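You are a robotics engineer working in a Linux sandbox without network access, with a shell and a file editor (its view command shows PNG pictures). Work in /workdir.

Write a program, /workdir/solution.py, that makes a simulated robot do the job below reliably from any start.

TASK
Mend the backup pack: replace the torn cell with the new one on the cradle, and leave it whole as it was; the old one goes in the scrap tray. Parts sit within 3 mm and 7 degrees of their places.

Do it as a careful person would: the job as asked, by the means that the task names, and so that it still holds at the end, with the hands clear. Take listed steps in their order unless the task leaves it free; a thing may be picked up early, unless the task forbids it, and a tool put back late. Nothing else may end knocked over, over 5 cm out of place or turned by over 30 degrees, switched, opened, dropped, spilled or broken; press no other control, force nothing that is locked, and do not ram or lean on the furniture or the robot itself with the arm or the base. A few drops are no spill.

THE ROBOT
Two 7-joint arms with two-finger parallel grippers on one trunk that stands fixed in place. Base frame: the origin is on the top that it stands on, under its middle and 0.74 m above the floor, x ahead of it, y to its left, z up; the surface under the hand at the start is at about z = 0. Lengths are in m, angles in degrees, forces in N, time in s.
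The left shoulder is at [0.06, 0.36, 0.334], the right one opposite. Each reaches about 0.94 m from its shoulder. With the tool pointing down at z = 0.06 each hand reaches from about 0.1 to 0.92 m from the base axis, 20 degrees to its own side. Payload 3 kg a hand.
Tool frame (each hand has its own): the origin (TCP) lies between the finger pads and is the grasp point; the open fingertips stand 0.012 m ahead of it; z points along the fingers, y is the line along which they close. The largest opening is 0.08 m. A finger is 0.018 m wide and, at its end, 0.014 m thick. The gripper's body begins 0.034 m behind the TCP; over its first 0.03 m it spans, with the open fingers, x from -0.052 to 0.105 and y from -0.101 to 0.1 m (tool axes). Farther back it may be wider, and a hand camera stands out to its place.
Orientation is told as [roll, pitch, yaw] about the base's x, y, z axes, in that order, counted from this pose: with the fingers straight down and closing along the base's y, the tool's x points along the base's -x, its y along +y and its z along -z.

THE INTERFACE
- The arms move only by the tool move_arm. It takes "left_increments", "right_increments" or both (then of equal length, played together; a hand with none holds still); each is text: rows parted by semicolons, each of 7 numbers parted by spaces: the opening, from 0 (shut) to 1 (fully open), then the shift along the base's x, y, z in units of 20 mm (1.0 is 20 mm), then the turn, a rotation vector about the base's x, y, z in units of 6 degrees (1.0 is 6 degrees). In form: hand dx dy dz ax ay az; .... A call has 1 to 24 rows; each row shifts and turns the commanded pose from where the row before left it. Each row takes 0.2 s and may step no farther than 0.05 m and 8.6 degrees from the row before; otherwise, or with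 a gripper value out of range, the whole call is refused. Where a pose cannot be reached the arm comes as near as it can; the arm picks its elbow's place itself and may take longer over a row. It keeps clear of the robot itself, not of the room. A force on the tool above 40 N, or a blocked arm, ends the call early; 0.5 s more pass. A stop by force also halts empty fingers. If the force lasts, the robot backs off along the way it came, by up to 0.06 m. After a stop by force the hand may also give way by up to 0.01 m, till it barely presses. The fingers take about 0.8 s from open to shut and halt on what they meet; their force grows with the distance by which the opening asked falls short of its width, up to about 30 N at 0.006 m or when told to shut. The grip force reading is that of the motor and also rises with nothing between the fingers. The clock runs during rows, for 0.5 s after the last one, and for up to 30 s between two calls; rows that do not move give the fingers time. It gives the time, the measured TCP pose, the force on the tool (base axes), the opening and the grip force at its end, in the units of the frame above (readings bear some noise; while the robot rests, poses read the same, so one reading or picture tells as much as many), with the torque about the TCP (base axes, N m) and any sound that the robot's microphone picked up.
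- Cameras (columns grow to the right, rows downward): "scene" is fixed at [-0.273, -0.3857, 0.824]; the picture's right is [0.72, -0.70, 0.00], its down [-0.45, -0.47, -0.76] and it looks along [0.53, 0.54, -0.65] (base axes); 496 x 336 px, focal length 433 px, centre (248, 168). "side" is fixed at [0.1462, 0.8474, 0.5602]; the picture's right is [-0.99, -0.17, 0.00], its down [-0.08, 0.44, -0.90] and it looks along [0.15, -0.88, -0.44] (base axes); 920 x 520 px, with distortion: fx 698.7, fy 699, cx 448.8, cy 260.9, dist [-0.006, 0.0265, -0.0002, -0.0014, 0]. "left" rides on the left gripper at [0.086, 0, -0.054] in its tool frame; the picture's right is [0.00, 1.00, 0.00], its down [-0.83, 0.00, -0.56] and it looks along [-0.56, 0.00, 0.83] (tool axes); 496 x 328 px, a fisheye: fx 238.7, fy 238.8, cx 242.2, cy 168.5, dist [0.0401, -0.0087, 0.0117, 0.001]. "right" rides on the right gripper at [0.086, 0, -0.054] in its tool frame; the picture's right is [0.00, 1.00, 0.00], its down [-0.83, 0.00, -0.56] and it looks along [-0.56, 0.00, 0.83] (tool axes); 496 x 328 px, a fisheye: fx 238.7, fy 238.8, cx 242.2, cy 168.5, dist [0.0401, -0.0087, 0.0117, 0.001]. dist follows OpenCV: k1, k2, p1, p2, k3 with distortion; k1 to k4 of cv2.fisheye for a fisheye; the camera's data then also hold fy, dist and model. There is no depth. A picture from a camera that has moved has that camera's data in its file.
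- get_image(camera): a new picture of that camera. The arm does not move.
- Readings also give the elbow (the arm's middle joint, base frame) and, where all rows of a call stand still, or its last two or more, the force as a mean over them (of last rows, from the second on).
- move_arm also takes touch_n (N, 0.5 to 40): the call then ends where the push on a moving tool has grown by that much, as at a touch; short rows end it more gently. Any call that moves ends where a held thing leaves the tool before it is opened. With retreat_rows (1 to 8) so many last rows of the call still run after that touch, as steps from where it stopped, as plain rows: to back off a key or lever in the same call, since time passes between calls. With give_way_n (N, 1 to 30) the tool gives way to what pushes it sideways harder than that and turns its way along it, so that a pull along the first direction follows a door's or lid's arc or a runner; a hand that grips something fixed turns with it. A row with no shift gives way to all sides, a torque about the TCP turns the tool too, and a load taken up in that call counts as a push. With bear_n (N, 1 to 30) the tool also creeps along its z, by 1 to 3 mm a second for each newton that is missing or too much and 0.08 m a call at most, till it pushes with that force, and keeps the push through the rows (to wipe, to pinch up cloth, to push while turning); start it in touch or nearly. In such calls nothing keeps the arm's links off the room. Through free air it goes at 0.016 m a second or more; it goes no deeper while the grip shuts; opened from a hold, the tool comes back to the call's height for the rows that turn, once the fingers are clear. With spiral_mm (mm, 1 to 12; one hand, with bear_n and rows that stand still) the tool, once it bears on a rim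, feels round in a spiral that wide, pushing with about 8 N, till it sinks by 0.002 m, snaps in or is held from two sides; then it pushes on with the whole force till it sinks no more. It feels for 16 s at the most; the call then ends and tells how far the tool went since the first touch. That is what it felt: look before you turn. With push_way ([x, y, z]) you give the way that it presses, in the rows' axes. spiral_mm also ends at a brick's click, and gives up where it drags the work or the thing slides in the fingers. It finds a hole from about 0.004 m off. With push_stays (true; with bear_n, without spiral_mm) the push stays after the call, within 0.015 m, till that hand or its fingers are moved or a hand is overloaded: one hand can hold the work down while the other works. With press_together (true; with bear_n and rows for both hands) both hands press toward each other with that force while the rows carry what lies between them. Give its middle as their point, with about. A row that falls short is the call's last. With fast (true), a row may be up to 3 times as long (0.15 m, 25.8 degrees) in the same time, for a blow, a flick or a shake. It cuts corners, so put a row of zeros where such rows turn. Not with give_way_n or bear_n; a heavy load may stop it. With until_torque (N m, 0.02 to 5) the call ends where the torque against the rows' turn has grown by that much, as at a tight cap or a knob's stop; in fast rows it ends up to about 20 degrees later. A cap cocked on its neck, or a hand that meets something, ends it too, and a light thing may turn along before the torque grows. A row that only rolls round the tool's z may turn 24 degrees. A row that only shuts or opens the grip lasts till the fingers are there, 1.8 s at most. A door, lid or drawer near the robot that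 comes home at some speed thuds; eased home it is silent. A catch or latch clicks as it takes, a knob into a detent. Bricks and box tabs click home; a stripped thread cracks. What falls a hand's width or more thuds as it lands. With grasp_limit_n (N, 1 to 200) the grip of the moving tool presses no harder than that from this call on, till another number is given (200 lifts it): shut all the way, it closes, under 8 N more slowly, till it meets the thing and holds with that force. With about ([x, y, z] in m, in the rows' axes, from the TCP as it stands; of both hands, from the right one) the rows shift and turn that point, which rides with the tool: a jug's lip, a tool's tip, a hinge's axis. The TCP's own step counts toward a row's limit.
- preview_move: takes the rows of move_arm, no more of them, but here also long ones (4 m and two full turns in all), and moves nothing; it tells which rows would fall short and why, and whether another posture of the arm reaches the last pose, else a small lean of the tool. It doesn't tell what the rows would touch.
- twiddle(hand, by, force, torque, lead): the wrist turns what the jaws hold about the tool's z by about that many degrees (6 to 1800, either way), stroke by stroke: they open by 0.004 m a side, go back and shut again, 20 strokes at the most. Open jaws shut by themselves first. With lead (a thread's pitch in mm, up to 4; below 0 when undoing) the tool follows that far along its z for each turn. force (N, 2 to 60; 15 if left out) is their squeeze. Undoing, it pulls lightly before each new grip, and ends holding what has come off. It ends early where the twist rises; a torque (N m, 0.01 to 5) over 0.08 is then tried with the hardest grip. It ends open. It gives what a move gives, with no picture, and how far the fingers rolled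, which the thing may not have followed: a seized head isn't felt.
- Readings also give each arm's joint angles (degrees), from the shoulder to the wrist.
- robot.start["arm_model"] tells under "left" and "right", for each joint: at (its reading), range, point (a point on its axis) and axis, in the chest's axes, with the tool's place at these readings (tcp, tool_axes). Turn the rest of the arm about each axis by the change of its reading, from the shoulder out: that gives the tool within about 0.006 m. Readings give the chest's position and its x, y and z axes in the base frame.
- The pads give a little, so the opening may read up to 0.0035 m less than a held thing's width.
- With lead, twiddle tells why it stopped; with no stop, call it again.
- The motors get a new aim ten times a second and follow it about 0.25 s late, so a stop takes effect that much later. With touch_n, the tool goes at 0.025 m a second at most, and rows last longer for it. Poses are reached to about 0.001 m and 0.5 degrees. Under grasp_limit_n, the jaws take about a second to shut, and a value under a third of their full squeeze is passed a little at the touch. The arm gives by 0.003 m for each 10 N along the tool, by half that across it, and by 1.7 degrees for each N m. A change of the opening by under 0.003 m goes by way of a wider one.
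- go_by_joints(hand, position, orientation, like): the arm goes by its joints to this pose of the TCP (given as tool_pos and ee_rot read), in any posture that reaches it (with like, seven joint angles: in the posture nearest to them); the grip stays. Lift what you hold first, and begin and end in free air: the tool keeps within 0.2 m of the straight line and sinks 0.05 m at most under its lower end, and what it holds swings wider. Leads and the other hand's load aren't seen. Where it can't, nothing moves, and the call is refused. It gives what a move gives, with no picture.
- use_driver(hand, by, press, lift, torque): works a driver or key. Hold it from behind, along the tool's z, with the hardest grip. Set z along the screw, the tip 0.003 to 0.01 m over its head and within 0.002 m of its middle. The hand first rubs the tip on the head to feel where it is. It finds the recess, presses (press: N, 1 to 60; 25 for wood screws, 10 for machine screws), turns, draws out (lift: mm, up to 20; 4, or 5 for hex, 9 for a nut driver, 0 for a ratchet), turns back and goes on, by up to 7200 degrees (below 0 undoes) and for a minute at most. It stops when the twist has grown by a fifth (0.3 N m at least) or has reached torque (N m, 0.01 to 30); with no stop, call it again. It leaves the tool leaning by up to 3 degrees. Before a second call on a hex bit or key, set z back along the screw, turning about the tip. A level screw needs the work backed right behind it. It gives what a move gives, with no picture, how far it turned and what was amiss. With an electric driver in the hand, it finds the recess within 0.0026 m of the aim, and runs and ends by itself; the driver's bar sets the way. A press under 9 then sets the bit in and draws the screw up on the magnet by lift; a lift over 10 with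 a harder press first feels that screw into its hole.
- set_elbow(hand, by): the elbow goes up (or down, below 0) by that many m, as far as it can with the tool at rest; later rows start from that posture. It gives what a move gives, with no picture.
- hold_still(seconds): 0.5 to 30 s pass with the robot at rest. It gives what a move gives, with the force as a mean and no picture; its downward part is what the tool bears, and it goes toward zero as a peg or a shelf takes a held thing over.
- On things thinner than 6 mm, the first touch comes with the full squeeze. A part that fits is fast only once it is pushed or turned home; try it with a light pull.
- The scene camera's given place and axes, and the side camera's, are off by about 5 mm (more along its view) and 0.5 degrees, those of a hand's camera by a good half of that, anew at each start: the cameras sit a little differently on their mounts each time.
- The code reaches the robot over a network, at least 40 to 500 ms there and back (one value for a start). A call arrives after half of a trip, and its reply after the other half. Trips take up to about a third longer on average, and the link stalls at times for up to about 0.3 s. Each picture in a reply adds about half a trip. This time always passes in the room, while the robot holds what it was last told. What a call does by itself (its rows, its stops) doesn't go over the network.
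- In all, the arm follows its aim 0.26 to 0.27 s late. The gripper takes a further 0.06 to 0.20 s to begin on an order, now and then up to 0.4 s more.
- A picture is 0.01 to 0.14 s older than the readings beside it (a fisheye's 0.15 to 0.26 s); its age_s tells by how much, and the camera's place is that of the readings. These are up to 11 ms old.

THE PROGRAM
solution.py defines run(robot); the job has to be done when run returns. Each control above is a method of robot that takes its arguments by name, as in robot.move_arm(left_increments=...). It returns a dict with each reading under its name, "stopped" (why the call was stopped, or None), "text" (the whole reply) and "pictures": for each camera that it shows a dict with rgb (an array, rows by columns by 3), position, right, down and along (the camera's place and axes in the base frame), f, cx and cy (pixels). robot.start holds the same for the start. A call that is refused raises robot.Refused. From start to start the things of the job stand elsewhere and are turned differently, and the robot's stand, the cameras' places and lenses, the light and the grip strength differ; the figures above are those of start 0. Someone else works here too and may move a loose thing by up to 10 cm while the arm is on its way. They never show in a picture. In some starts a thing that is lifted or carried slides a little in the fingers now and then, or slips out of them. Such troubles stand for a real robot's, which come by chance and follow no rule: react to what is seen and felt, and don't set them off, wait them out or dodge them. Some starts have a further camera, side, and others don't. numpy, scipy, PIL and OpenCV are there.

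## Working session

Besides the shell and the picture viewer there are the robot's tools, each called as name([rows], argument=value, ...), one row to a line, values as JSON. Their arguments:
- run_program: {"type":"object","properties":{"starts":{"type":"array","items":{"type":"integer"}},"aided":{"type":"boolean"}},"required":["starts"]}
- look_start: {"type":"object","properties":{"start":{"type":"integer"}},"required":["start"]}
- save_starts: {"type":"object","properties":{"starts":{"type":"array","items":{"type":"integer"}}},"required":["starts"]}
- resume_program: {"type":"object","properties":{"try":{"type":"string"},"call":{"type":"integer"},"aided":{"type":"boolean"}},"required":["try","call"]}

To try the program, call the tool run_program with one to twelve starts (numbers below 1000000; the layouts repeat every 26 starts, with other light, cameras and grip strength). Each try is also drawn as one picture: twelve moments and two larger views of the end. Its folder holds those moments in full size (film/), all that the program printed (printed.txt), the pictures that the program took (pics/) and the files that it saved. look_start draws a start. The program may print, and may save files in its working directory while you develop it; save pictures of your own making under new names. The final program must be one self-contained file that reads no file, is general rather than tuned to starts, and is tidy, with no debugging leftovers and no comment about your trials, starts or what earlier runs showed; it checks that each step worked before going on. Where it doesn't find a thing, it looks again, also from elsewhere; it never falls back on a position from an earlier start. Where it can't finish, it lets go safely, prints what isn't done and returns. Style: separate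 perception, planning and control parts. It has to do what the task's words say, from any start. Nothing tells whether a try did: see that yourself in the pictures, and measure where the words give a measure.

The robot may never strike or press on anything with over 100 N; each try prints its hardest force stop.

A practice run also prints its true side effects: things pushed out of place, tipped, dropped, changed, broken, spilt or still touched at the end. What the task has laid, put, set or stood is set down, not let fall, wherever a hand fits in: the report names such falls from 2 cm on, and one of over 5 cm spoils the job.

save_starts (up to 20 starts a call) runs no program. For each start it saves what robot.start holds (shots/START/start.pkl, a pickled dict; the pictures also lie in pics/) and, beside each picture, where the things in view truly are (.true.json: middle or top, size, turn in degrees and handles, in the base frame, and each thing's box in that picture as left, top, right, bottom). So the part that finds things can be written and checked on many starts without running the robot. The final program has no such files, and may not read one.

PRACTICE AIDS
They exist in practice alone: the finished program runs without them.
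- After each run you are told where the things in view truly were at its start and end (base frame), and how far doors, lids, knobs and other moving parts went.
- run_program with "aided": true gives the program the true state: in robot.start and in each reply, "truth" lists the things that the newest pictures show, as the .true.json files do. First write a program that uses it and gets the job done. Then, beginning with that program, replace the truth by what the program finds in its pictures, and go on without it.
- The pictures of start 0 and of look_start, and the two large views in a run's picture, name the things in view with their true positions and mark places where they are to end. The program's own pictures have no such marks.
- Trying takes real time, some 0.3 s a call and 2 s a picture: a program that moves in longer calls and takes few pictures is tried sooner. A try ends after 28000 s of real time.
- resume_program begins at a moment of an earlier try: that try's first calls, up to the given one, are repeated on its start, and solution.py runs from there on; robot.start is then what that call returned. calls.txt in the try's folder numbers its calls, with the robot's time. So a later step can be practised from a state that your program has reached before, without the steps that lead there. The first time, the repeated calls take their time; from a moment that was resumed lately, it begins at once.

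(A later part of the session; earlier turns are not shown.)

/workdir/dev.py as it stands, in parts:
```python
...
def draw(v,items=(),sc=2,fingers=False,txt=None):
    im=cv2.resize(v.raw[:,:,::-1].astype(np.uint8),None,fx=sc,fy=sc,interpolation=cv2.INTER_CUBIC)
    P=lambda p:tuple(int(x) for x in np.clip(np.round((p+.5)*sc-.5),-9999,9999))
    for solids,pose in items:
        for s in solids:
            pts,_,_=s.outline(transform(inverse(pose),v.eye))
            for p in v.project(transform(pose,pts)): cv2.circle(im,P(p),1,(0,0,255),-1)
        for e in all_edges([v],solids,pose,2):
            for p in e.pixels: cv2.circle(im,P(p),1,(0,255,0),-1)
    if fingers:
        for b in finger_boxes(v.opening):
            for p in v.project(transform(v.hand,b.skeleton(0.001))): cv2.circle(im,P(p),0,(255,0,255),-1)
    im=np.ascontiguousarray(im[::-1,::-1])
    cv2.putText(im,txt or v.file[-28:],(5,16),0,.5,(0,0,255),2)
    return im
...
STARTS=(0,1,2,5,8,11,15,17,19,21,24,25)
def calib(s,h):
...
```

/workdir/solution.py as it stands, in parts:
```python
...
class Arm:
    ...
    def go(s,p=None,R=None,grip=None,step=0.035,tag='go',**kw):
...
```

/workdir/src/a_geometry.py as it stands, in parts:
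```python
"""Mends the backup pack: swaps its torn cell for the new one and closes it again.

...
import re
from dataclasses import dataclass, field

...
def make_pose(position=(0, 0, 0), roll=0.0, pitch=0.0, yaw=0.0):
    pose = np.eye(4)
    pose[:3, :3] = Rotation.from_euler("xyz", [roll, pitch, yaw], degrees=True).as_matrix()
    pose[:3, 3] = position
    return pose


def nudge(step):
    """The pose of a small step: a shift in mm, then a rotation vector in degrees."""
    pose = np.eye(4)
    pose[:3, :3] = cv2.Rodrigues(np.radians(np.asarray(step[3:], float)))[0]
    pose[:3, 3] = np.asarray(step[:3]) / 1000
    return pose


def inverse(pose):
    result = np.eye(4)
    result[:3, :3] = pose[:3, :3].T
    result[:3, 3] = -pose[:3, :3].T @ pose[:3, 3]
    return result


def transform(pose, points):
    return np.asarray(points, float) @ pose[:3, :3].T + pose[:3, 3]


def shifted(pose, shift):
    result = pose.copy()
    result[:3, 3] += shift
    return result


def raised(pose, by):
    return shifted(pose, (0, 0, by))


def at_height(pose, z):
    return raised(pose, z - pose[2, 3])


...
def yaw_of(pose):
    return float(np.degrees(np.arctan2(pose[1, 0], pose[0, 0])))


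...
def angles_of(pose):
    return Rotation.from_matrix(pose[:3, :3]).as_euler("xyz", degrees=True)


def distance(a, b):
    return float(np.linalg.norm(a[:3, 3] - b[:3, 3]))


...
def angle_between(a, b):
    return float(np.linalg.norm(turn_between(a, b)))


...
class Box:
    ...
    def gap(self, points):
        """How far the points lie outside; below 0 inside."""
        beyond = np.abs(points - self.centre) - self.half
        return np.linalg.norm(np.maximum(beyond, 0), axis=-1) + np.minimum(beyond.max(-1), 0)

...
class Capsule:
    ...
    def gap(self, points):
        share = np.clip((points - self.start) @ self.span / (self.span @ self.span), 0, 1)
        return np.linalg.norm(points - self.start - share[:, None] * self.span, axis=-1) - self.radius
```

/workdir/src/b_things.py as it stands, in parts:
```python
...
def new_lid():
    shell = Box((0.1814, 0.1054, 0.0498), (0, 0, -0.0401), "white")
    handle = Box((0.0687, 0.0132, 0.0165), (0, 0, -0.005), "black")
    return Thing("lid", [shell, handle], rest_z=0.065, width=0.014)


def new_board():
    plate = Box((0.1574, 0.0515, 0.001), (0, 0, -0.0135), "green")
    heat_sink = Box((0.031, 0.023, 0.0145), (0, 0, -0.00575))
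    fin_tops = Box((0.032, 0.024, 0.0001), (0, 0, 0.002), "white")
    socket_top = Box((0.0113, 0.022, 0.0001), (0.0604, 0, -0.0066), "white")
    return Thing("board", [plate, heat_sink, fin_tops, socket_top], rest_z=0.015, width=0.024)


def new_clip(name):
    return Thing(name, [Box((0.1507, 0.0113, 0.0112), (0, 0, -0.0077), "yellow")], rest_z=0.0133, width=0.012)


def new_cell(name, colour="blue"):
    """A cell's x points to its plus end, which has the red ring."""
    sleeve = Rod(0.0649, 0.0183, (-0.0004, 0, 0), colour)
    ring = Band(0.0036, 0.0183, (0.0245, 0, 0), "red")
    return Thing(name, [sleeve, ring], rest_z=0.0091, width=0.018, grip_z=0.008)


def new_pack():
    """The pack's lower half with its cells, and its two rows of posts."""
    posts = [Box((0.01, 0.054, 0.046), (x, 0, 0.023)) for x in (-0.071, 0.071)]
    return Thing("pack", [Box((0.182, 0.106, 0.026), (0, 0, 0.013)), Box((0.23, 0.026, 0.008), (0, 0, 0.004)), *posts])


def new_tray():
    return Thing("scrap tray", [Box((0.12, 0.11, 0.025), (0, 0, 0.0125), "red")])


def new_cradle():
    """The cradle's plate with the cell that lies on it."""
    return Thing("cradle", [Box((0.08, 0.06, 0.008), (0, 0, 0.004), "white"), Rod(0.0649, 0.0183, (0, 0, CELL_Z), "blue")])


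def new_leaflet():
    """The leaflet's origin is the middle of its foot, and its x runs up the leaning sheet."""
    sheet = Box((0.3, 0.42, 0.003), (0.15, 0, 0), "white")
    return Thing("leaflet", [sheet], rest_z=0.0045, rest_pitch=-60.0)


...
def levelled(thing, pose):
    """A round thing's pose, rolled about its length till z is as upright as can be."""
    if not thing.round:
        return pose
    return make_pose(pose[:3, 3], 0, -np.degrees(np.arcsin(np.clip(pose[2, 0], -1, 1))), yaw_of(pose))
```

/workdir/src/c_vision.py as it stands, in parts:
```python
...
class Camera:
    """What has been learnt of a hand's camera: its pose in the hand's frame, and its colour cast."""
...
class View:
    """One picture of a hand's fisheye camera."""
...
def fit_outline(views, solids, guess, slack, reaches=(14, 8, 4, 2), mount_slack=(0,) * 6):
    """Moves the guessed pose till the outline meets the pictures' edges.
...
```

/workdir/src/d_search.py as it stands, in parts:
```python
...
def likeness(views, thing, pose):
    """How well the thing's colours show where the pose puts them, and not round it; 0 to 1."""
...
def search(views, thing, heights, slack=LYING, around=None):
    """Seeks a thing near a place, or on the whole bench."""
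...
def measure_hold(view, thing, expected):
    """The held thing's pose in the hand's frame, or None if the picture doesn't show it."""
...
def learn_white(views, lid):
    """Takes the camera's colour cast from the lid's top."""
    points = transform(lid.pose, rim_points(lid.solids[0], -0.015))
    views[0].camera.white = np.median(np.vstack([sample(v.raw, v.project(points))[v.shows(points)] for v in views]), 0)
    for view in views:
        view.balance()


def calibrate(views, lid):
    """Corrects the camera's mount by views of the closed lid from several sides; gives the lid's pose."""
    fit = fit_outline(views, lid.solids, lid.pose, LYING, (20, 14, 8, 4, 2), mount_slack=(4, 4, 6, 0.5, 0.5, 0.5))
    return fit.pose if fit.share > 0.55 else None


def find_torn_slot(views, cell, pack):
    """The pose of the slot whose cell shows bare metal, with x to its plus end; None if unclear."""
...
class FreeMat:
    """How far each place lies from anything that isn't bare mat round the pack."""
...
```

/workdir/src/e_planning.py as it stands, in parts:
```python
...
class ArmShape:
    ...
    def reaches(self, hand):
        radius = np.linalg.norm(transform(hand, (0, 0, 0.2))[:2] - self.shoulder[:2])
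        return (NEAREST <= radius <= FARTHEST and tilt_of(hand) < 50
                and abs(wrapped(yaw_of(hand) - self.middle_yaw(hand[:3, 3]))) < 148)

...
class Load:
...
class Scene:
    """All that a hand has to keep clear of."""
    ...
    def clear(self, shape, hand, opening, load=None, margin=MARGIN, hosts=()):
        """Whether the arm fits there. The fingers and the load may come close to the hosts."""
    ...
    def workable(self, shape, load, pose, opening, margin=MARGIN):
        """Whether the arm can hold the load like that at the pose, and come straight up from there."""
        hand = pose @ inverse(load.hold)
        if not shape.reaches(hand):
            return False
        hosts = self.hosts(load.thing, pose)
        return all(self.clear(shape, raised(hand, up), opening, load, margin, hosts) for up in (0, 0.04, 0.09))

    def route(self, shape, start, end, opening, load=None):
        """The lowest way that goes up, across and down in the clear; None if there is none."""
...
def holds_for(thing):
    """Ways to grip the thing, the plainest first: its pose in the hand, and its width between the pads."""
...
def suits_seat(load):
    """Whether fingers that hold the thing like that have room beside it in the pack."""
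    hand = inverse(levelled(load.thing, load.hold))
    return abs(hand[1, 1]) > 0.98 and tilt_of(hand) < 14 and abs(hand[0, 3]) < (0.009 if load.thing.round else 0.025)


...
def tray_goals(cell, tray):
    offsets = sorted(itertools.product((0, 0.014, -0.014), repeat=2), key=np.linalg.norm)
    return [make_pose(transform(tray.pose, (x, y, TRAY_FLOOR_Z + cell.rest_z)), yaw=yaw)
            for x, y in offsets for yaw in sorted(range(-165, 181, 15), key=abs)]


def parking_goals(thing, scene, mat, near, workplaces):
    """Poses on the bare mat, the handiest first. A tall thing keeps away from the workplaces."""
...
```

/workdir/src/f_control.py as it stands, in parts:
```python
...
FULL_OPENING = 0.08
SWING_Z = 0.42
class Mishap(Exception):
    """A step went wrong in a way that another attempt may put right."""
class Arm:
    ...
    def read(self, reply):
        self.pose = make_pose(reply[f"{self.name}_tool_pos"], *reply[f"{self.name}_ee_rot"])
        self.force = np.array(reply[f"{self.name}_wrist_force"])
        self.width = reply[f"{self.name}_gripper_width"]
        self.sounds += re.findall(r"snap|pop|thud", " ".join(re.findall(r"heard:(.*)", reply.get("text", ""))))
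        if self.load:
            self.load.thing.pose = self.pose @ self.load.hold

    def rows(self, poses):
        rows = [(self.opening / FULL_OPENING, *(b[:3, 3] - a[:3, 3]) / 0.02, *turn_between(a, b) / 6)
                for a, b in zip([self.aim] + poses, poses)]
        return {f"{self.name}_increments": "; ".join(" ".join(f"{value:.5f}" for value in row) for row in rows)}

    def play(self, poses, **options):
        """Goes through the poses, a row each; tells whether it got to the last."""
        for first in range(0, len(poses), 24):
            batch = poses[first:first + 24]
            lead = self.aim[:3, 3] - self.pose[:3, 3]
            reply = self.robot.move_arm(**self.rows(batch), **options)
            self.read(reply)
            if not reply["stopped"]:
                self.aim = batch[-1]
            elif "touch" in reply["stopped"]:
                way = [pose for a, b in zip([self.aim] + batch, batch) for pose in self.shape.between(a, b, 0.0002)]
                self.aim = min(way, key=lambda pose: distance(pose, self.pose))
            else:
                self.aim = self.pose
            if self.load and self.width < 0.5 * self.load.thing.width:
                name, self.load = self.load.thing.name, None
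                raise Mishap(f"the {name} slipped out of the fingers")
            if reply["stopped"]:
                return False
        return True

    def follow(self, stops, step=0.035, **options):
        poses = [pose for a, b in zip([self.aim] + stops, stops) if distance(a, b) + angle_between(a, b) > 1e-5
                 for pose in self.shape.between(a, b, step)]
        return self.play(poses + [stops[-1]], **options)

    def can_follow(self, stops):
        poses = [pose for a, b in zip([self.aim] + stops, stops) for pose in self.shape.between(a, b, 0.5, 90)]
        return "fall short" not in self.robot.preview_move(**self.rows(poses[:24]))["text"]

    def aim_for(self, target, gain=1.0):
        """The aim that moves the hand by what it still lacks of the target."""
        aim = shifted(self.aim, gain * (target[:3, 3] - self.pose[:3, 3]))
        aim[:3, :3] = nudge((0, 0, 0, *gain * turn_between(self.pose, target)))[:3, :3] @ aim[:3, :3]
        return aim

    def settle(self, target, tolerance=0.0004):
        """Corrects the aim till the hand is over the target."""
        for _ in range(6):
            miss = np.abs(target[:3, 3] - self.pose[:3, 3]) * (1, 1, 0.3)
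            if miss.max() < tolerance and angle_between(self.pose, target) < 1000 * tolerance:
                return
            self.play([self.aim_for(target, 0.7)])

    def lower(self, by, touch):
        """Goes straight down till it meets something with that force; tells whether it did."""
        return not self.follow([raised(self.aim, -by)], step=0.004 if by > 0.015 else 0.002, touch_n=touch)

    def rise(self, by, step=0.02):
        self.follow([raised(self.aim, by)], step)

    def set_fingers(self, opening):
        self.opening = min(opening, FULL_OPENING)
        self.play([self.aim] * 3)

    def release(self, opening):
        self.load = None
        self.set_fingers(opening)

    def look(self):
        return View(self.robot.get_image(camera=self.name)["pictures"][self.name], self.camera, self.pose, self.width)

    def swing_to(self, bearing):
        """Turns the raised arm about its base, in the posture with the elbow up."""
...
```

```bash
cd /workdir && python - <<'EOF'
s=open('src/f_control.py').read()
s=s.replace('''            lead = self.aim[:3, 3] - self.pose[:3, 3]
''','').replace('''elif "touch" in reply["stopped"]:''','''elif "on the row's line" in reply["text"]:''')
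open('src/f_control.py','w').write(s)
EOF
cat > src/g_task.py <<'EOF'


# ======================================================================================
# The task
# ======================================================================================

ATTEMPTS = 8
LOOK_HEIGHT = 0.05      # over a grip, for the last look at a thing
HOVER_HEIGHT = 0.012    # over a seat, for the last look at how a thing is held
PUSH_FORCE = 22.0       # the most that a part is pushed home with
SEARCH_STEPS = ((0, 0), (0, 0), (1, 0), (-1, 0), (0, 0.8), (0, -0.8), (2, 0), (-2, 0))  # mm, round a seat


class GiveUp(Exception):
    """The job can't be finished."""


class Job:
    def __init__(self, robot):
        self.right, self.left = Arm(robot, "right"), Arm(robot, "left")
        self.arm = None
        self.lid, self.board = new_lid(), new_board()
        self.clips = [new_clip("near clip"), new_clip("far clip")]
        self.torn_cell, self.new_cell = new_cell("torn cell"), new_cell("new cell")
        self.pack, self.tray, self.cradle, self.leaflet = new_pack(), new_tray(), new_cradle(), new_leaflet()
        self.covers = [self.lid, self.board, *self.clips]
        things = [*self.covers, self.torn_cell, self.new_cell, self.pack, self.tray, self.cradle, self.leaflet]
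        self.scene = Scene(things, [self.right.shape, self.left.shape])
        self.mat = None

    def steps(self):
        return [("look over the bench", self.get_ready),
                *[(f"take off the {part.name}", partial(self.take_off, part)) for part in self.covers],
                ("find the torn cell", self.find_torn_cell),
                ("put the torn cell in the scrap tray", self.scrap_torn_cell),
                *[(f"fit the {part.name}", partial(self.fit, part)) for part in (self.new_cell, *self.covers[::-1])]]

    # ---- Getting about ---------------------------------------------------------------

    def use(self, arm):
        """One arm works at a time; the other is turned out of its way."""
        if arm is not self.arm:
            (self.left if arm is self.right else self.right).swing_to(REST_BEARING)
            self.arm = arm
            arm.swing_to(WORK_BEARING)

    def way_to(self, hand):
        return self.scene.route(self.arm.shape, self.arm.pose, hand, self.arm.width, self.arm.load)

    def can_get_to(self, hand):
        way = self.way_to(raised(hand, LOOK_HEIGHT))
        return way is not None and self.arm.can_follow(way + [hand])

    def go_to(self, hand):
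        arm, way = self.arm, self.way_to(hand)
        if way is None:
            raise Mishap("there is no clear way")
        if distance(arm.aim, arm.pose) > 0.004 or angle_between(arm.aim, arm.pose) > 1.5:
            arm.aim = arm.pose
        if not arm.follow(way, step=0.025 if arm.load else 0.035) or distance(arm.pose, hand) > 0.015:
            raise Mishap("the hand fell short of where it was sent")

    # ---- Looking ---------------------------------------------------------------------

    def look_from(self, hands, most=None):
        """Pictures from those of the hand's poses that are in the clear."""
        views = []
        for hand in hands:
            if len(views) != most and self.arm.shape.reaches(hand) and self.scene.clear(
                    self.arm.shape, hand, self.arm.width, self.arm.load, margin=0.015):
                self.go_to(hand)
                views.append(self.arm.look())
        return views

    def look_down_on(self, pose, height, most=2):
        """Pictures of a place from so high above it, and from different sides."""
        eye = self.arm.camera.mount[:3, 3]
        views = []
        for side in (0.045, -0.045)[:most]:
            turns = [make_pose(pitch=pitch, yaw=self.arm.shape.sign * yaw)
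                     for pitch in (28, 12) for yaw in (0, 45, 90, 135, 180, -45)]
            place = np.array([pose[0, 3], pose[1, 3] + side * (most > 1), height])
            views += self.look_from([shifted(turn, place + (0, 0, up) - transform(turn, eye))
                                     for up in (0, 0.06) for turn in turns], most=1)
        return views

    def look_over_bench(self):
        sign = self.arm.shape.sign
        return self.look_from([make_pose((0.42, -0.06 * sign, 0.36), pitch=30),
                               make_pose((0.36, 0.16 * sign, 0.35), pitch=32, yaw=15 * sign)])

    def survey(self, views):
        """Notes where the things round the pack stand, and where the mat is bare."""
        for thing in (self.leaflet, self.tray, self.cradle):
            pose = search(views, thing, [thing.rest_z])
            if pose is not None:
                thing.pose = pose
        self.mat = FreeMat(views, self.pack)

    def get_ready(self):
        for arm in (self.left, self.right):
            arm.follow([at_height(arm.aim, SWING_Z)])
        for arm in (self.left, self.right):
            self.use(arm)
            views = self.look_over_bench()
            self.lid.pose = search(views, self.lid, [LID_Z])
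            if self.lid.pose is None:
                raise GiveUp("the pack is nowhere to be seen")
            if self.lid.pose[1, 0] < 0:
                self.lid.pose = self.lid.pose @ make_pose(yaw=180)
            self.pack.pose = at_height(self.lid.pose, 0)
            learn_white(views, self.lid)
            self.survey(views)
            over = self.lid.pose[:3, 3] + (0, 0, 0.07)
            close = self.look_from([make_pose(over, 0, pitch, arm.shape.sign * yaw)
                                    for pitch, yaw in ((10, 0), (0, 90), (10, 175))])
            pose = calibrate(close, self.lid) if len(close) > 1 else None
            if pose is None:
                raise GiveUp("the lid's outline can't be made out")
            self.lid.pose, self.pack.pose = pose, at_height(pose, 0)
            self.survey(views)
        self.lid.seat = self.lid.pose
        self.board.seat = raised(self.pack.pose, BOARD_Z)
        for clip, offset in zip(self.clips, CLIP_OFFSETS):
            clip.seat = self.pack.pose @ make_pose((0, offset, CLIP_Z))

    def find_again(self, thing):
        """Seeks a thing that is not where it was: first near there, then on the whole bench."""
        heights = thing.rest_z + np.array([0, 0.008, 0.026, 0.042])
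        last = self.pack.pose if thing.pose is None else thing.pose
        for _ in range(3):
            views = self.look_down_on(last, 0.24)
            pose = search(views, thing, heights, ANYHOW, around=last) if views else None
            if pose is not None:
                thing.pose = levelled(thing, pose)
                return
            last = search(self.look_over_bench(), thing, heights, ANYHOW)
            if last is None:
                break
        raise Mishap(f"the {thing.name} is nowhere to be seen")

    def is_still_there(self, thing):
        """Looks from where the hand is and notes the thing's pose; tells whether that is as thought."""
        known, view = thing.pose, self.arm.look()
        pose = best_fit([view], thing, [known], LYING)
        if pose is None:
            pose = search([view], thing, [known[2, 3]], around=known)
        if pose is None:
            self.find_again(thing)
            return False
        thing.pose = pose
        return distance(pose, known) < 0.006 and angle_between(pose, known) < 6

    def find_torn_cell(self):
        for height in (0.17, 0.2, 0.15):
            views = self.look_down_on(self.pack.pose, height)
            slot = find_torn_slot(views, self.torn_cell, self.pack) if views else None
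            if slot is not None:
                self.torn_cell.pose = self.torn_cell.seat = self.new_cell.seat = slot
                return
        raise GiveUp("no one cell stands out as torn")

    def check_hold(self):
        """Measures how the load lies in the fingers now."""
        load = self.arm.load
        hold = measure_hold(self.arm.look(), load.thing, load.hold)
        if hold is not None:
            load.hold = hold

    # ---- Picking up ------------------------------------------------------------------

    def opening_at(self, thing, pose, width):
        """How wide the fingers open round a thing there; between the pack's cells there is no room."""
        if thing.round and self.pack.gap(pose[None, :3, 3])[0] < 0:
            return width + 0.0008
        return min(FULL_OPENING, width + (0.014 if thing in self.clips else 0.018))

    def first_goal(self, arm, load, goals, preview=False):
        """The first of the goals at which the arm can put down what it holds like that."""
        thing = load.thing
        for goal in itertools.islice(goals(), 400):
            seated = thing.seat is not None and distance(goal, thing.seat) < 0.01
            if seated and not suits_seat(load):
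                return None
            if self.scene.workable(arm.shape, load, goal, thing.width + 0.014, MARGIN if seated else 0.012):
                if not preview or self.can_get_to(goal @ inverse(load.hold)):
                    return goal
        return None

    def grips(self, thing, pose, goals=None):
        """Each arm and hold that can pick the thing up at the pose and, if given, bring it to a goal."""
        for arm in sorted((self.right, self.left), key=lambda arm: arm is not self.arm):
            for hold, width in holds_for(thing):
                if self.scene.workable(arm.shape, Load(thing, hold), pose, self.opening_at(thing, pose, width)):
                    if goals is None or self.first_goal(arm, Load(thing, levelled(thing, hold)), goals) is not None:
                        yield arm, hold, width

    def choose_grip(self, thing, goals):
        for arm, hold, width in itertools.chain(self.grips(thing, thing.pose, goals), self.grips(thing, thing.pose)):
            self.use(arm)
            if self.can_get_to(thing.pose @ inverse(hold)):
                return hold, width
        self.find_again(thing)
        raise Mishap(f"no hand gets at the {thing.name}")

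    def pick_up(self, thing, goals):
        for _ in range(4):
            hold, width = self.choose_grip(thing, goals)
            self.arm.opening = FULL_OPENING
            self.go_to(raised(thing.pose @ inverse(hold), LOOK_HEIGHT))
            if self.is_still_there(thing):
                break
        else:
            raise Mishap(f"the {thing.name} can't be pinned down")
        arm, hand, opening = self.arm, thing.pose @ inverse(hold), self.opening_at(thing, thing.pose, width)
        arm.set_fingers(opening)
        arm.follow([arm.aim_for(raised(hand, 0.022))], step=0.015)
        arm.settle(raised(hand, 0.022), tolerance=0.0004 if opening - width < 0.004 else 0.0008)
        arm.lower(arm.pose[2, 3] - hand[2, 3], touch=12)
        if arm.pose[2, 3] > hand[2, 3] + 0.003:
            raise Mishap(f"the fingers met something on their way to the {thing.name}")
        arm.set_fingers(0)
        if not width - 0.004 < arm.width < width + 0.003:
            arm.release(opening + 0.003)
            raise Mishap(f"the fingers didn't close on the {thing.name}")
        arm.load = Load(thing, levelled(thing, inverse(arm.pose) @ thing.pose))
        arm.rise(0.016, step=0.004)
        arm.rise(0.03, step=0.015)
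        self.check_hold()

    # ---- Putting down ----------------------------------------------------------------

    def hand_for(self, goal):
        return goal @ inverse(self.arm.load.hold)

    def let_go(self, opening):
        self.arm.release(opening)
        self.arm.rise(0.016, step=0.004)
        self.arm.rise(LOOK_HEIGHT - 0.016)

    def set_down(self, goal):
        """Lowers the load till it rests at the goal, and lets go."""
        arm, thing = self.arm, self.arm.load.thing
        self.check_hold()
        arm.follow([arm.aim_for(raised(self.hand_for(goal), 0.035))], step=0.015)
        arm.lower(0.027, touch=3) or arm.lower(0.015, touch=2.5)
        if thing.pose[2, 3] > goal[2, 3] + 0.005:
            arm.rise(0.03)
            self.survey(self.look_over_bench())
            raise Mishap(f"something is in the way of the {thing.name}")
        resting = make_pose((*thing.pose[:2, 3], goal[2, 3]), yaw=yaw_of(thing.pose))
        self.let_go(arm.width + 0.014)
        thing.pose = resting

    def push_home(self, goal):
        """One try at lowering the load into its seat; tells whether it went home."""
        arm, thing = self.arm, self.arm.load.thing
        hand = self.hand_for(goal)
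        arm.settle(at_height(hand, arm.pose[2, 3]))
        free_force = arm.force[2]
        arm.sounds.clear()
        arm.lower(arm.pose[2, 3] - hand[2, 3] - 0.001, touch=8)
        for _ in range(12):
            push, lack = arm.force[2] - free_force, arm.pose[2, 3] - hand[2, 3]
            if arm.sounds[-1:] == ["snap"] or (thing.round and push > 6 and lack < 0.0015):
                return True
            if push > PUSH_FORCE or lack < -0.004:
                break
            arm.play([raised(arm.aim, -0.0012)])
        return False

    def seat(self, goal):
        """Puts the load in its seat and looks whether it sits there."""
        arm, thing = self.arm, self.arm.load.thing
        hover = HOVER_HEIGHT + 0.008 * thing.round
        self.go_to(raised(self.hand_for(goal), LOOK_HEIGHT + 0.01))
        self.check_hold()
        arm.follow([arm.aim_for(raised(self.hand_for(goal), LOOK_HEIGHT))])
        if arm.lower(LOOK_HEIGHT - hover, touch=4):
            arm.rise(0.006)
        for step in SEARCH_STEPS:
            self.check_hold()
            if not suits_seat(arm.load):
                break
            if self.push_home(goal @ nudge((*step, 0, 0, 0, 0))):
                self.let_go(max(self.opening_at(thing, thing.seat, thing.width), arm.width + 0.0035))
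                return self.sits_home(thing)
            arm.rise(self.hand_for(goal)[2, 3] + hover - arm.aim[2, 3], step=0.005)
        raise Mishap(f"the {thing.name} doesn't go home")

    def sits_home(self, thing):
        self.arm.set_fingers(FULL_OPENING)
        pose = best_fit([self.arm.look()], thing, [thing.seat], (3, 3, 1, 1, 3, 3))
        if pose is None:
            self.find_again(thing)
        else:
            thing.pose = levelled(thing, pose)
        fast = thing.round or self.arm.sounds[-1:] == ["snap"]
        return fast and distance(thing.pose, thing.seat) < 0.0028 and angle_between(thing.pose, thing.seat) < 4

    def park(self, goal):
        self.go_to(raised(self.hand_for(goal), LOOK_HEIGHT))
        self.set_down(goal)
        return True

    def put_in_tray(self, goal):
        self.go_to(raised(self.hand_for(goal), 0.09))
        if not self.is_still_there(self.tray):
            return False
        self.set_down(goal)
        self.arm.set_fingers(FULL_OPENING)
        self.is_still_there(self.torn_cell)
        return self.tray.gap(self.torn_cell.pose[None, :3, 3])[0] < 0

    # ---- Moving a thing, with another attempt after each mishap -----------------------

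    def parking(self, thing, near):
        workplaces = [other.pose for other in (self.pack, self.tray, self.cradle) if other.pose is not None]
        return parking_goals(thing, self.scene, self.mat, near, workplaces)

    def move(self, thing, goals, put):
        """Brings the thing to one of the goals. Where one grip can't do it, it is gripped anew on the mat."""
        trouble = f"the {thing.name} doesn't stay where it is put"
        for _ in range(ATTEMPTS):
            try:
                if not self.arm.load:
                    self.pick_up(thing, goals)
                goal = self.first_goal(self.arm, self.arm.load, goals, preview=True)
                if goal is None:
                    self.set_aside(thing, goals)
                elif put(goal):
                    return
            except Mishap as mishap:
                trouble = str(mishap)
                print(f"Trying again: {trouble}.")
                self.back_off()
        raise GiveUp(trouble)

    def set_aside(self, thing, goals):
        def handy_spots():
            spots = itertools.islice(self.parking(thing, next(iter(goals()))), 0, 1500, 5)
            return (spot for spot in spots if next(self.grips(thing, spot, goals), None))

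        spot = self.first_goal(self.arm, self.arm.load, handy_spots, preview=True)
        if spot is None:
            raise Mishap(f"there is no place for the {thing.name}")
        self.park(spot)

    def back_off(self):
        with suppress(Mishap):
            self.arm.rise(max(0.01, 0.13 - self.arm.aim[2, 3]), step=0.012)

    def take_off(self, part):
        part.pose = part.seat
        for inner in self.covers[self.covers.index(part):]:
            inner.pose = inner.seat
        self.move(part, partial(self.parking, part, part.seat), self.park)

    def scrap_torn_cell(self):
        if self.tray.pose is None:
            self.find_again(self.tray)
        self.move(self.torn_cell, lambda: tray_goals(self.torn_cell, self.tray), self.put_in_tray)

    def fit(self, part):
        self.use(self.right)
        if part is self.new_cell:
            self.survey(self.look_over_bench())
            part.pose = None if self.cradle.pose is None else raised(self.cradle.pose, CELL_Z)
            self.find_again(part)
        self.move(part, partial(seat_goals, part), self.seat)

    def stand_clear(self):
        """Sets down what is still held, and takes the hand away."""
        arm = self.arm
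        if arm and arm.load:
            with suppress(Mishap):
                thing = arm.load.thing
                spot = self.first_goal(arm, arm.load, partial(self.parking, thing, thing.pose), preview=True)
                if spot is not None:
                    self.park(spot)
        with suppress(Mishap):
            if arm and arm.load:
                arm.lower(arm.pose[2, 3], touch=3)
                self.let_go(arm.width + 0.008)
        if arm:
            arm.rise(max(0.0, 0.33 - arm.aim[2, 3]))


def run(robot):
    job = Job(robot)
    steps = job.steps()
    try:
        while steps:
            steps[0][1]()
            steps.pop(0)
    except (GiveUp, Mishap, robot.Refused) as trouble:
        print(f"Stopped: {trouble}. Not done: {'; '.join(name for name, _ in steps)}.")
    else:
        print("The new cell is in, the pack is closed and the torn cell lies in the scrap tray.")
    with suppress(robot.Refused):
        job.stand_clear()
EOF
sed -i 's/^from dataclasses import dataclass, field$/from contextlib import suppress\nfrom dataclasses import dataclass\nfrom functools import partial/' src/a_geometry.py
cat > harness.py <<'EOF'


# ---------------- DEV HARNESS ----------------
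import pickle as _pk, traceback as _tb, time as _tm, inspect as _ins
_LOG=open('log.txt','w'); _S=dict(n=0,call=0,clock=0,depth=0,job=None)
def _f(x):
    if isinstance(x,np.ndarray) and x.shape==(4,4): return '[%.1f %.1f %.1f|%.1f %.1f %.1f]'%(*(x[:3,3]*1000),*angles_of(x))
    if isinstance(x,(Thing,Arm)): return x.name
    if isinstance(x,View): return 'v%d'%x.n
    if isinstance(x,Load): return 'hold'+_f(x.hold)
    if isinstance(x,(float,np.floating)): return '%.4g'%x
    if isinstance(x,(list,tuple)): return '('+','.join(map(_f,x[:6]))+')'
    if callable(x): return '.'
    return str(x)[:60]
def _log(t): _LOG.write('%6.1f #%d %s%s\n'%(_S['clock'],_S['call'],' '*_S['depth'],t)); _LOG.flush()
def _wrap(fn,name,pre=True,skip=0):
    def w(*a,**k):
        d=name+'('+', '.join(map(_f,a[skip:]))+')'
        if pre: _log('> '+d)
        _S['depth']+=1; t=_tm.process_time()
        try: r=fn(*a,**k)
        except Exception as e:
            if not getattr(e,'_l',0): _log('!! %s in %s: %s'%(type(e).__name__,name,e)); e._l=1
            raise
        finally: _S['depth']-=1
        t=_tm.process_time()-t
        if r is not None or not pre: _log('= '+(name if pre else d)+' -> '+_f(r)+(' cpu %.1f'%t if t>1 and not pre else ''))
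        return r
    return w
for _n in 'use find_again is_still_there pick_up set_down push_home seat sits_home park put_in_tray move set_aside stand_clear get_ready'.split(): setattr(Job,_n,_wrap(getattr(Job,_n),_n,True,1))
Job.choose_grip=_wrap(Job.choose_grip,'choose_grip',False,1)
for _n in 'search measure_hold calibrate find_torn_slot'.split(): globals()[_n]=_wrap(globals()[_n],_n,False)
_bf=best_fit
def best_fit(views,thing,guesses,*a,**k):
    r=_bf(views,thing,guesses,*a,**k)
    p=r if r is not None else (guesses[0] if guesses else None)
    if p is not None: _log('fit %s %s n=%d %s share %.2f like %.2f'%(_f(views),thing.name,len(guesses),_f(r),fit_outline(views,thing.solids,p,LYING,()).share,likeness(views,thing,p)))
    return r
class _Robot:
    def __init__(s,r): s.r=r; s.start=r.start; s.Refused=r.Refused
    def __getattr__(s,name):
        def call(**k):
            d=getattr(s.r,name)(**k); _S['call']+=1; _S['clock']=d.get('clock',_S['clock']); s.last=d
            h='left' if 'left_increments' in k or 'left' in (k.get('hand'),k.get('camera')) else 'right'
            ex=[l for l in d['text'].split('\n') if not l.startswith(('left_','right_','chest','clock','stops so','hardest press of base, trunk or arm so far: 0 ','truth'))]
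            if name=='preview_move':
                if 'fall short' in d['text']: _log('preview: '+d['text'][:200])
            elif name!='get_image':
                _log('. %s n%d %s p%s r%s F%s w%.1f %s'%(h[0],k.get(h+'_increments','').count(';')+1,'T' if 'touch_n' in k else '',np.round(np.array(d[h+'_tool_pos'])*1000,1).tolist(),d[h+'_ee_rot'],d[h+'_wrist_force'],d[h+'_gripper_width']*1000,('** '+' | '.join(ex).replace("the force on the tool changed by as much as was asked; the commanded pose now lies on the row's line, as far along as the tool got",'TOUCH')[:330]) if ex else ''))
            return d
        return call
_look=Arm.look
def _look2(s):
    v=_look(s); v.n=_S['n']; _S['n']+=1; d=s.robot.last; j=_S['job']
    pic=dict(d['pictures'][s.name]); pic['rgb']=cv2.imencode('.png',pic['rgb'])[1]
    _pk.dump(dict(pic=pic,hand=v.hand,w=v.opening,arm=s.name,mount=s.camera.mount,white=s.camera.white,truth=d.get('truth'),call=_S['call'],poses={t.name:t.pose for t in j.scene.things},seats={t.name:t.seat for t in j.scene.things}),open('v%03d.pkl'%v.n,'wb'))
    tr=''
    if d.get('truth'): tr=' TRUE '+'; '.join('%s %s y%s t%s'%(t['name'],t['centre'],t['yaw'],t['tilt']) for t in d['truth'] if 'centre' in t and np.linalg.norm(np.array(t['centre'][:2])-v.hand[:2,3])<0.012)
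    _log('LOOK v%d%s'%(v.n,tr)); return v
Arm.look=_look2
_init=Job.__init__
def _init2(s,r): _S['job']=s; _init(s,r)
Job.__init__=_init2
_run=run
def run(robot):
    try: _run(_Robot(robot))
    except Exception: _log(_tb.format_exc()); print(_tb.format_exc()[-700:])
    _log('END cpu %.0f'%_tm.process_time())
EOF
cat > build.sh <<'EOF'
#!/bin/bash
# build.sh [final | extra files...]
cd /workdir
if [ "$1" = final ]; then cat src/*.py > solution.py; else cat src/*.py harness.py "$@" > solution.py; fi
python -m py_compile solution.py && wc -l solution.py
EOF
chmod +x build.sh; ./build.sh
cat >> dev.py <<'EOF'
def rv(run,n,cam=None):
    d=pickle.load(open(glob.glob(f'/workdir/runs/{run}/v{n:03d}.pkl')[0],'rb')); d['pic']['rgb']=cv2.imdecode(d['pic']['rgb'],1)
    v=View(d['pic'],cam or Camera(d['mount'],d['white']),d['hand'],d['w']); v.d=d; v.file=f'{run} v{n}'; return v
EOF
sed -i 's/b.skeleton(0.001)/b.surface(0.002)/' dev.py
cat > t8.py <<'EOF'
from dev import *
import time
class R:
    class Refused(Exception): pass
for s in STARTS:
    r=R(); r.start=pickle.load(open(f'shots/{s}/start.pkl','rb')); j=Job(r); j.arm=j.right
    cam=calib(s,'r'); vs=[load(f'runs/008_start{s}/x_r{n}.pkl',cam) for n in('s0','s1')]
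    t=time.time(); p=search(vs,j.lid,[LID_Z]); j.lid.pose=j.lid.seat=p; j.pack.pose=at_height(p,0); j.survey(vs)
    j.board.seat=raised(j.pack.pose,BOARD_Z)
    for c,o in zip(j.clips,CLIP_OFFSETS): c.seat=j.pack.pose@make_pose((0,o,CLIP_Z))
    for c in j.covers: c.pose=c.seat
    S=lambda p:None if p is None else '(%.0f %.0f %.0f)'%(p[0,3]*1000,p[1,3]*1000,yaw_of(p))
    H=lambda g:None if g is None else g[0].name[0]+str(np.round(angles_of(inverse(g[1]))).astype(int))
    out=f'{s} leaf{S(j.leaflet.pose)} cr{S(j.cradle.pose)} %.1fs'%(time.time()-t); t=time.time()
    for c in j.covers:
        goals=partial(j.parking,c,c.seat); g=next(j.grips(c,c.pose,goals),None)
        if g: c.pose=j.first_goal(g[0],Load(c,g[1]),goals)
        out+=f' {H(g)}{S(c.pose)}'
    j.torn_cell.pose=j.torn_cell.seat=j.pack.pose@make_pose((-.016,0,CELL_Z),yaw=-90)
    out+=' torn'+str(H(next(j.grips(j.torn_cell,j.torn_cell.pose,lambda:tray_goals(j.torn_cell,j.tray)),None))); j.torn_cell.pose=None
    n=j.new_cell; n.pose=raised(j.cradle.pose,CELL_Z)
    for fl in(0,180):
        n.seat=j.torn_cell.seat@make_pose(yaw=fl); out+=' new'+str(H(next(j.grips(n,n.pose,partial(seat_goals,n)),None)))
    print(out,'any',H(next(j.grips(n,n.pose),None)),'%.1fs'%(time.time()-t))
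EOF
python t8.py
```

```text
1429 solution.py
0 leaf(443 127 -8) cr(155 165 172) 0.8s r[0 0 0](340 265 90) r[0 0 0](385 -200 90) r[0 0 0](190 25 90) r[0 0 0](460 -215 90) tornr[ 0 22  0] newr[0 0 0] newr[0 0 0] any r[0 0 0] 1.6s
1 leaf(444 -54 0) cr(288 207 164) 0.8s r[0 0 0](460 295 105) r[0 0 0](205 -35 90) r[0 0 0](190 160 90) r[0 0 0](130 175 90) tornr[ 0 22  0] newr[0 0 0] newr[0 0 0] any r[0 0 0] 2.2s
2 leaf(420 133 -12) cr(111 163 153) 0.8s r[0 0 0](295 265 90) r[0 0 0](370 -200 90) r[0 0 0](175 25 90) r[0 0 0](445 -200 90) tornr[ 0 22  0] newr[  0 -10   0] newr[  0 -10   0] any r[  0 -10   0] 1.5s
5 leaf(433 -17 -17) cr(136 224 33) 0.8s r[0 0 0](385 250 90) r[0 0 0](175 130 45) r[0 0 0](145 -5 135) r[0 0 0](220 265 135) tornr[ 0 22  0] newNone newNone any r[ 0  0 90] 2.2s
8 leaf(426 -8 3) cr(197 249 163) 0.8s r[0 0 0](370 325 105) r[0 0 0](205 25 90) r[0 0 0](250 160 15) l[  6   0 180](190 -170 90) tornr[ 0 10  0] newr[0 0 0] newNone any r[0 0 0] 2.5s
11 leaf(372 121 -9) cr(134 127 3) 0.8s r[0 0 0](295 280 90) r[0 0 0](370 -215 90) r[0 0 0](445 -230 90) r[ 0 20  0](130 220 -15) tornl[0 0 0] newr[0 0 0] newr[0 0 0] any r[0 0 0] 5.2s
15 leaf(442 -139 -2) cr(376 223 27) 0.8s r[0 0 0](175 40 75) r[0 0 0](490 205 90) r[0 0 0](280 220 90) r[0 0 0](565 205 90) tornr[ 0 22  0] newr[0 0 0] newr[0 0 0] any r[0 0 0] 1.9s
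17 leaf(342 63 -5) cr(92 121 159) 0.8s r[0 0 0](250 280 90) r[0 0 0](385 -275 150) l[  0   0 180](310 -350 0) l[  0   0 180](400 370 45) tornl[0 0 0] newNone newNone any r[  0  24 -90] 8.3s
19 leaf(352 -147 -2) cr(107 145 36) 0.8s r[0 0 0](355 190 90) r[0 0 0](190 220 135) r[0 0 0](265 325 90) r[0 0 0](535 190 90) tornl[0 0 0] newr[ 0 10  0] newr[ 0 10  0] any r[ 0 10  0] 2.5s
21 leaf(459 -127 1) cr(149 69 28) 0.8s r[0 0 0](355 220 90) r[0 0 0](190 -50 60) r[0 0 0](205 145 150) r[0 0 0](535 220 90) tornr[ 0 22  0] newr[  0   0 180] newr[  0   0 180] any r[  0   0 180] 2.4s
24 leaf(485 75 -18) cr(207 174 174) 0.8s r[0 0 0](385 310 90) r[0 0 0](205 25 90) r[0 0 0](220 280 135) r[3 0 0](115 190 90) tornr[0 0 0] newr[0 0 0] newr[0 0 0] any r[0 0 0] 2.8s
25 leaf(414 238 6) cr(264 364 31) 0.8s r[0 0 0](445 -95 91) r[0 0 0](160 130 91) r[0 0 0](625 -80 91) r[6 0 0](295 280 -179) tornr[0 0 0] newr[8 0 0] newr[8 0 0] any r[8 0 0] 4.2s
```

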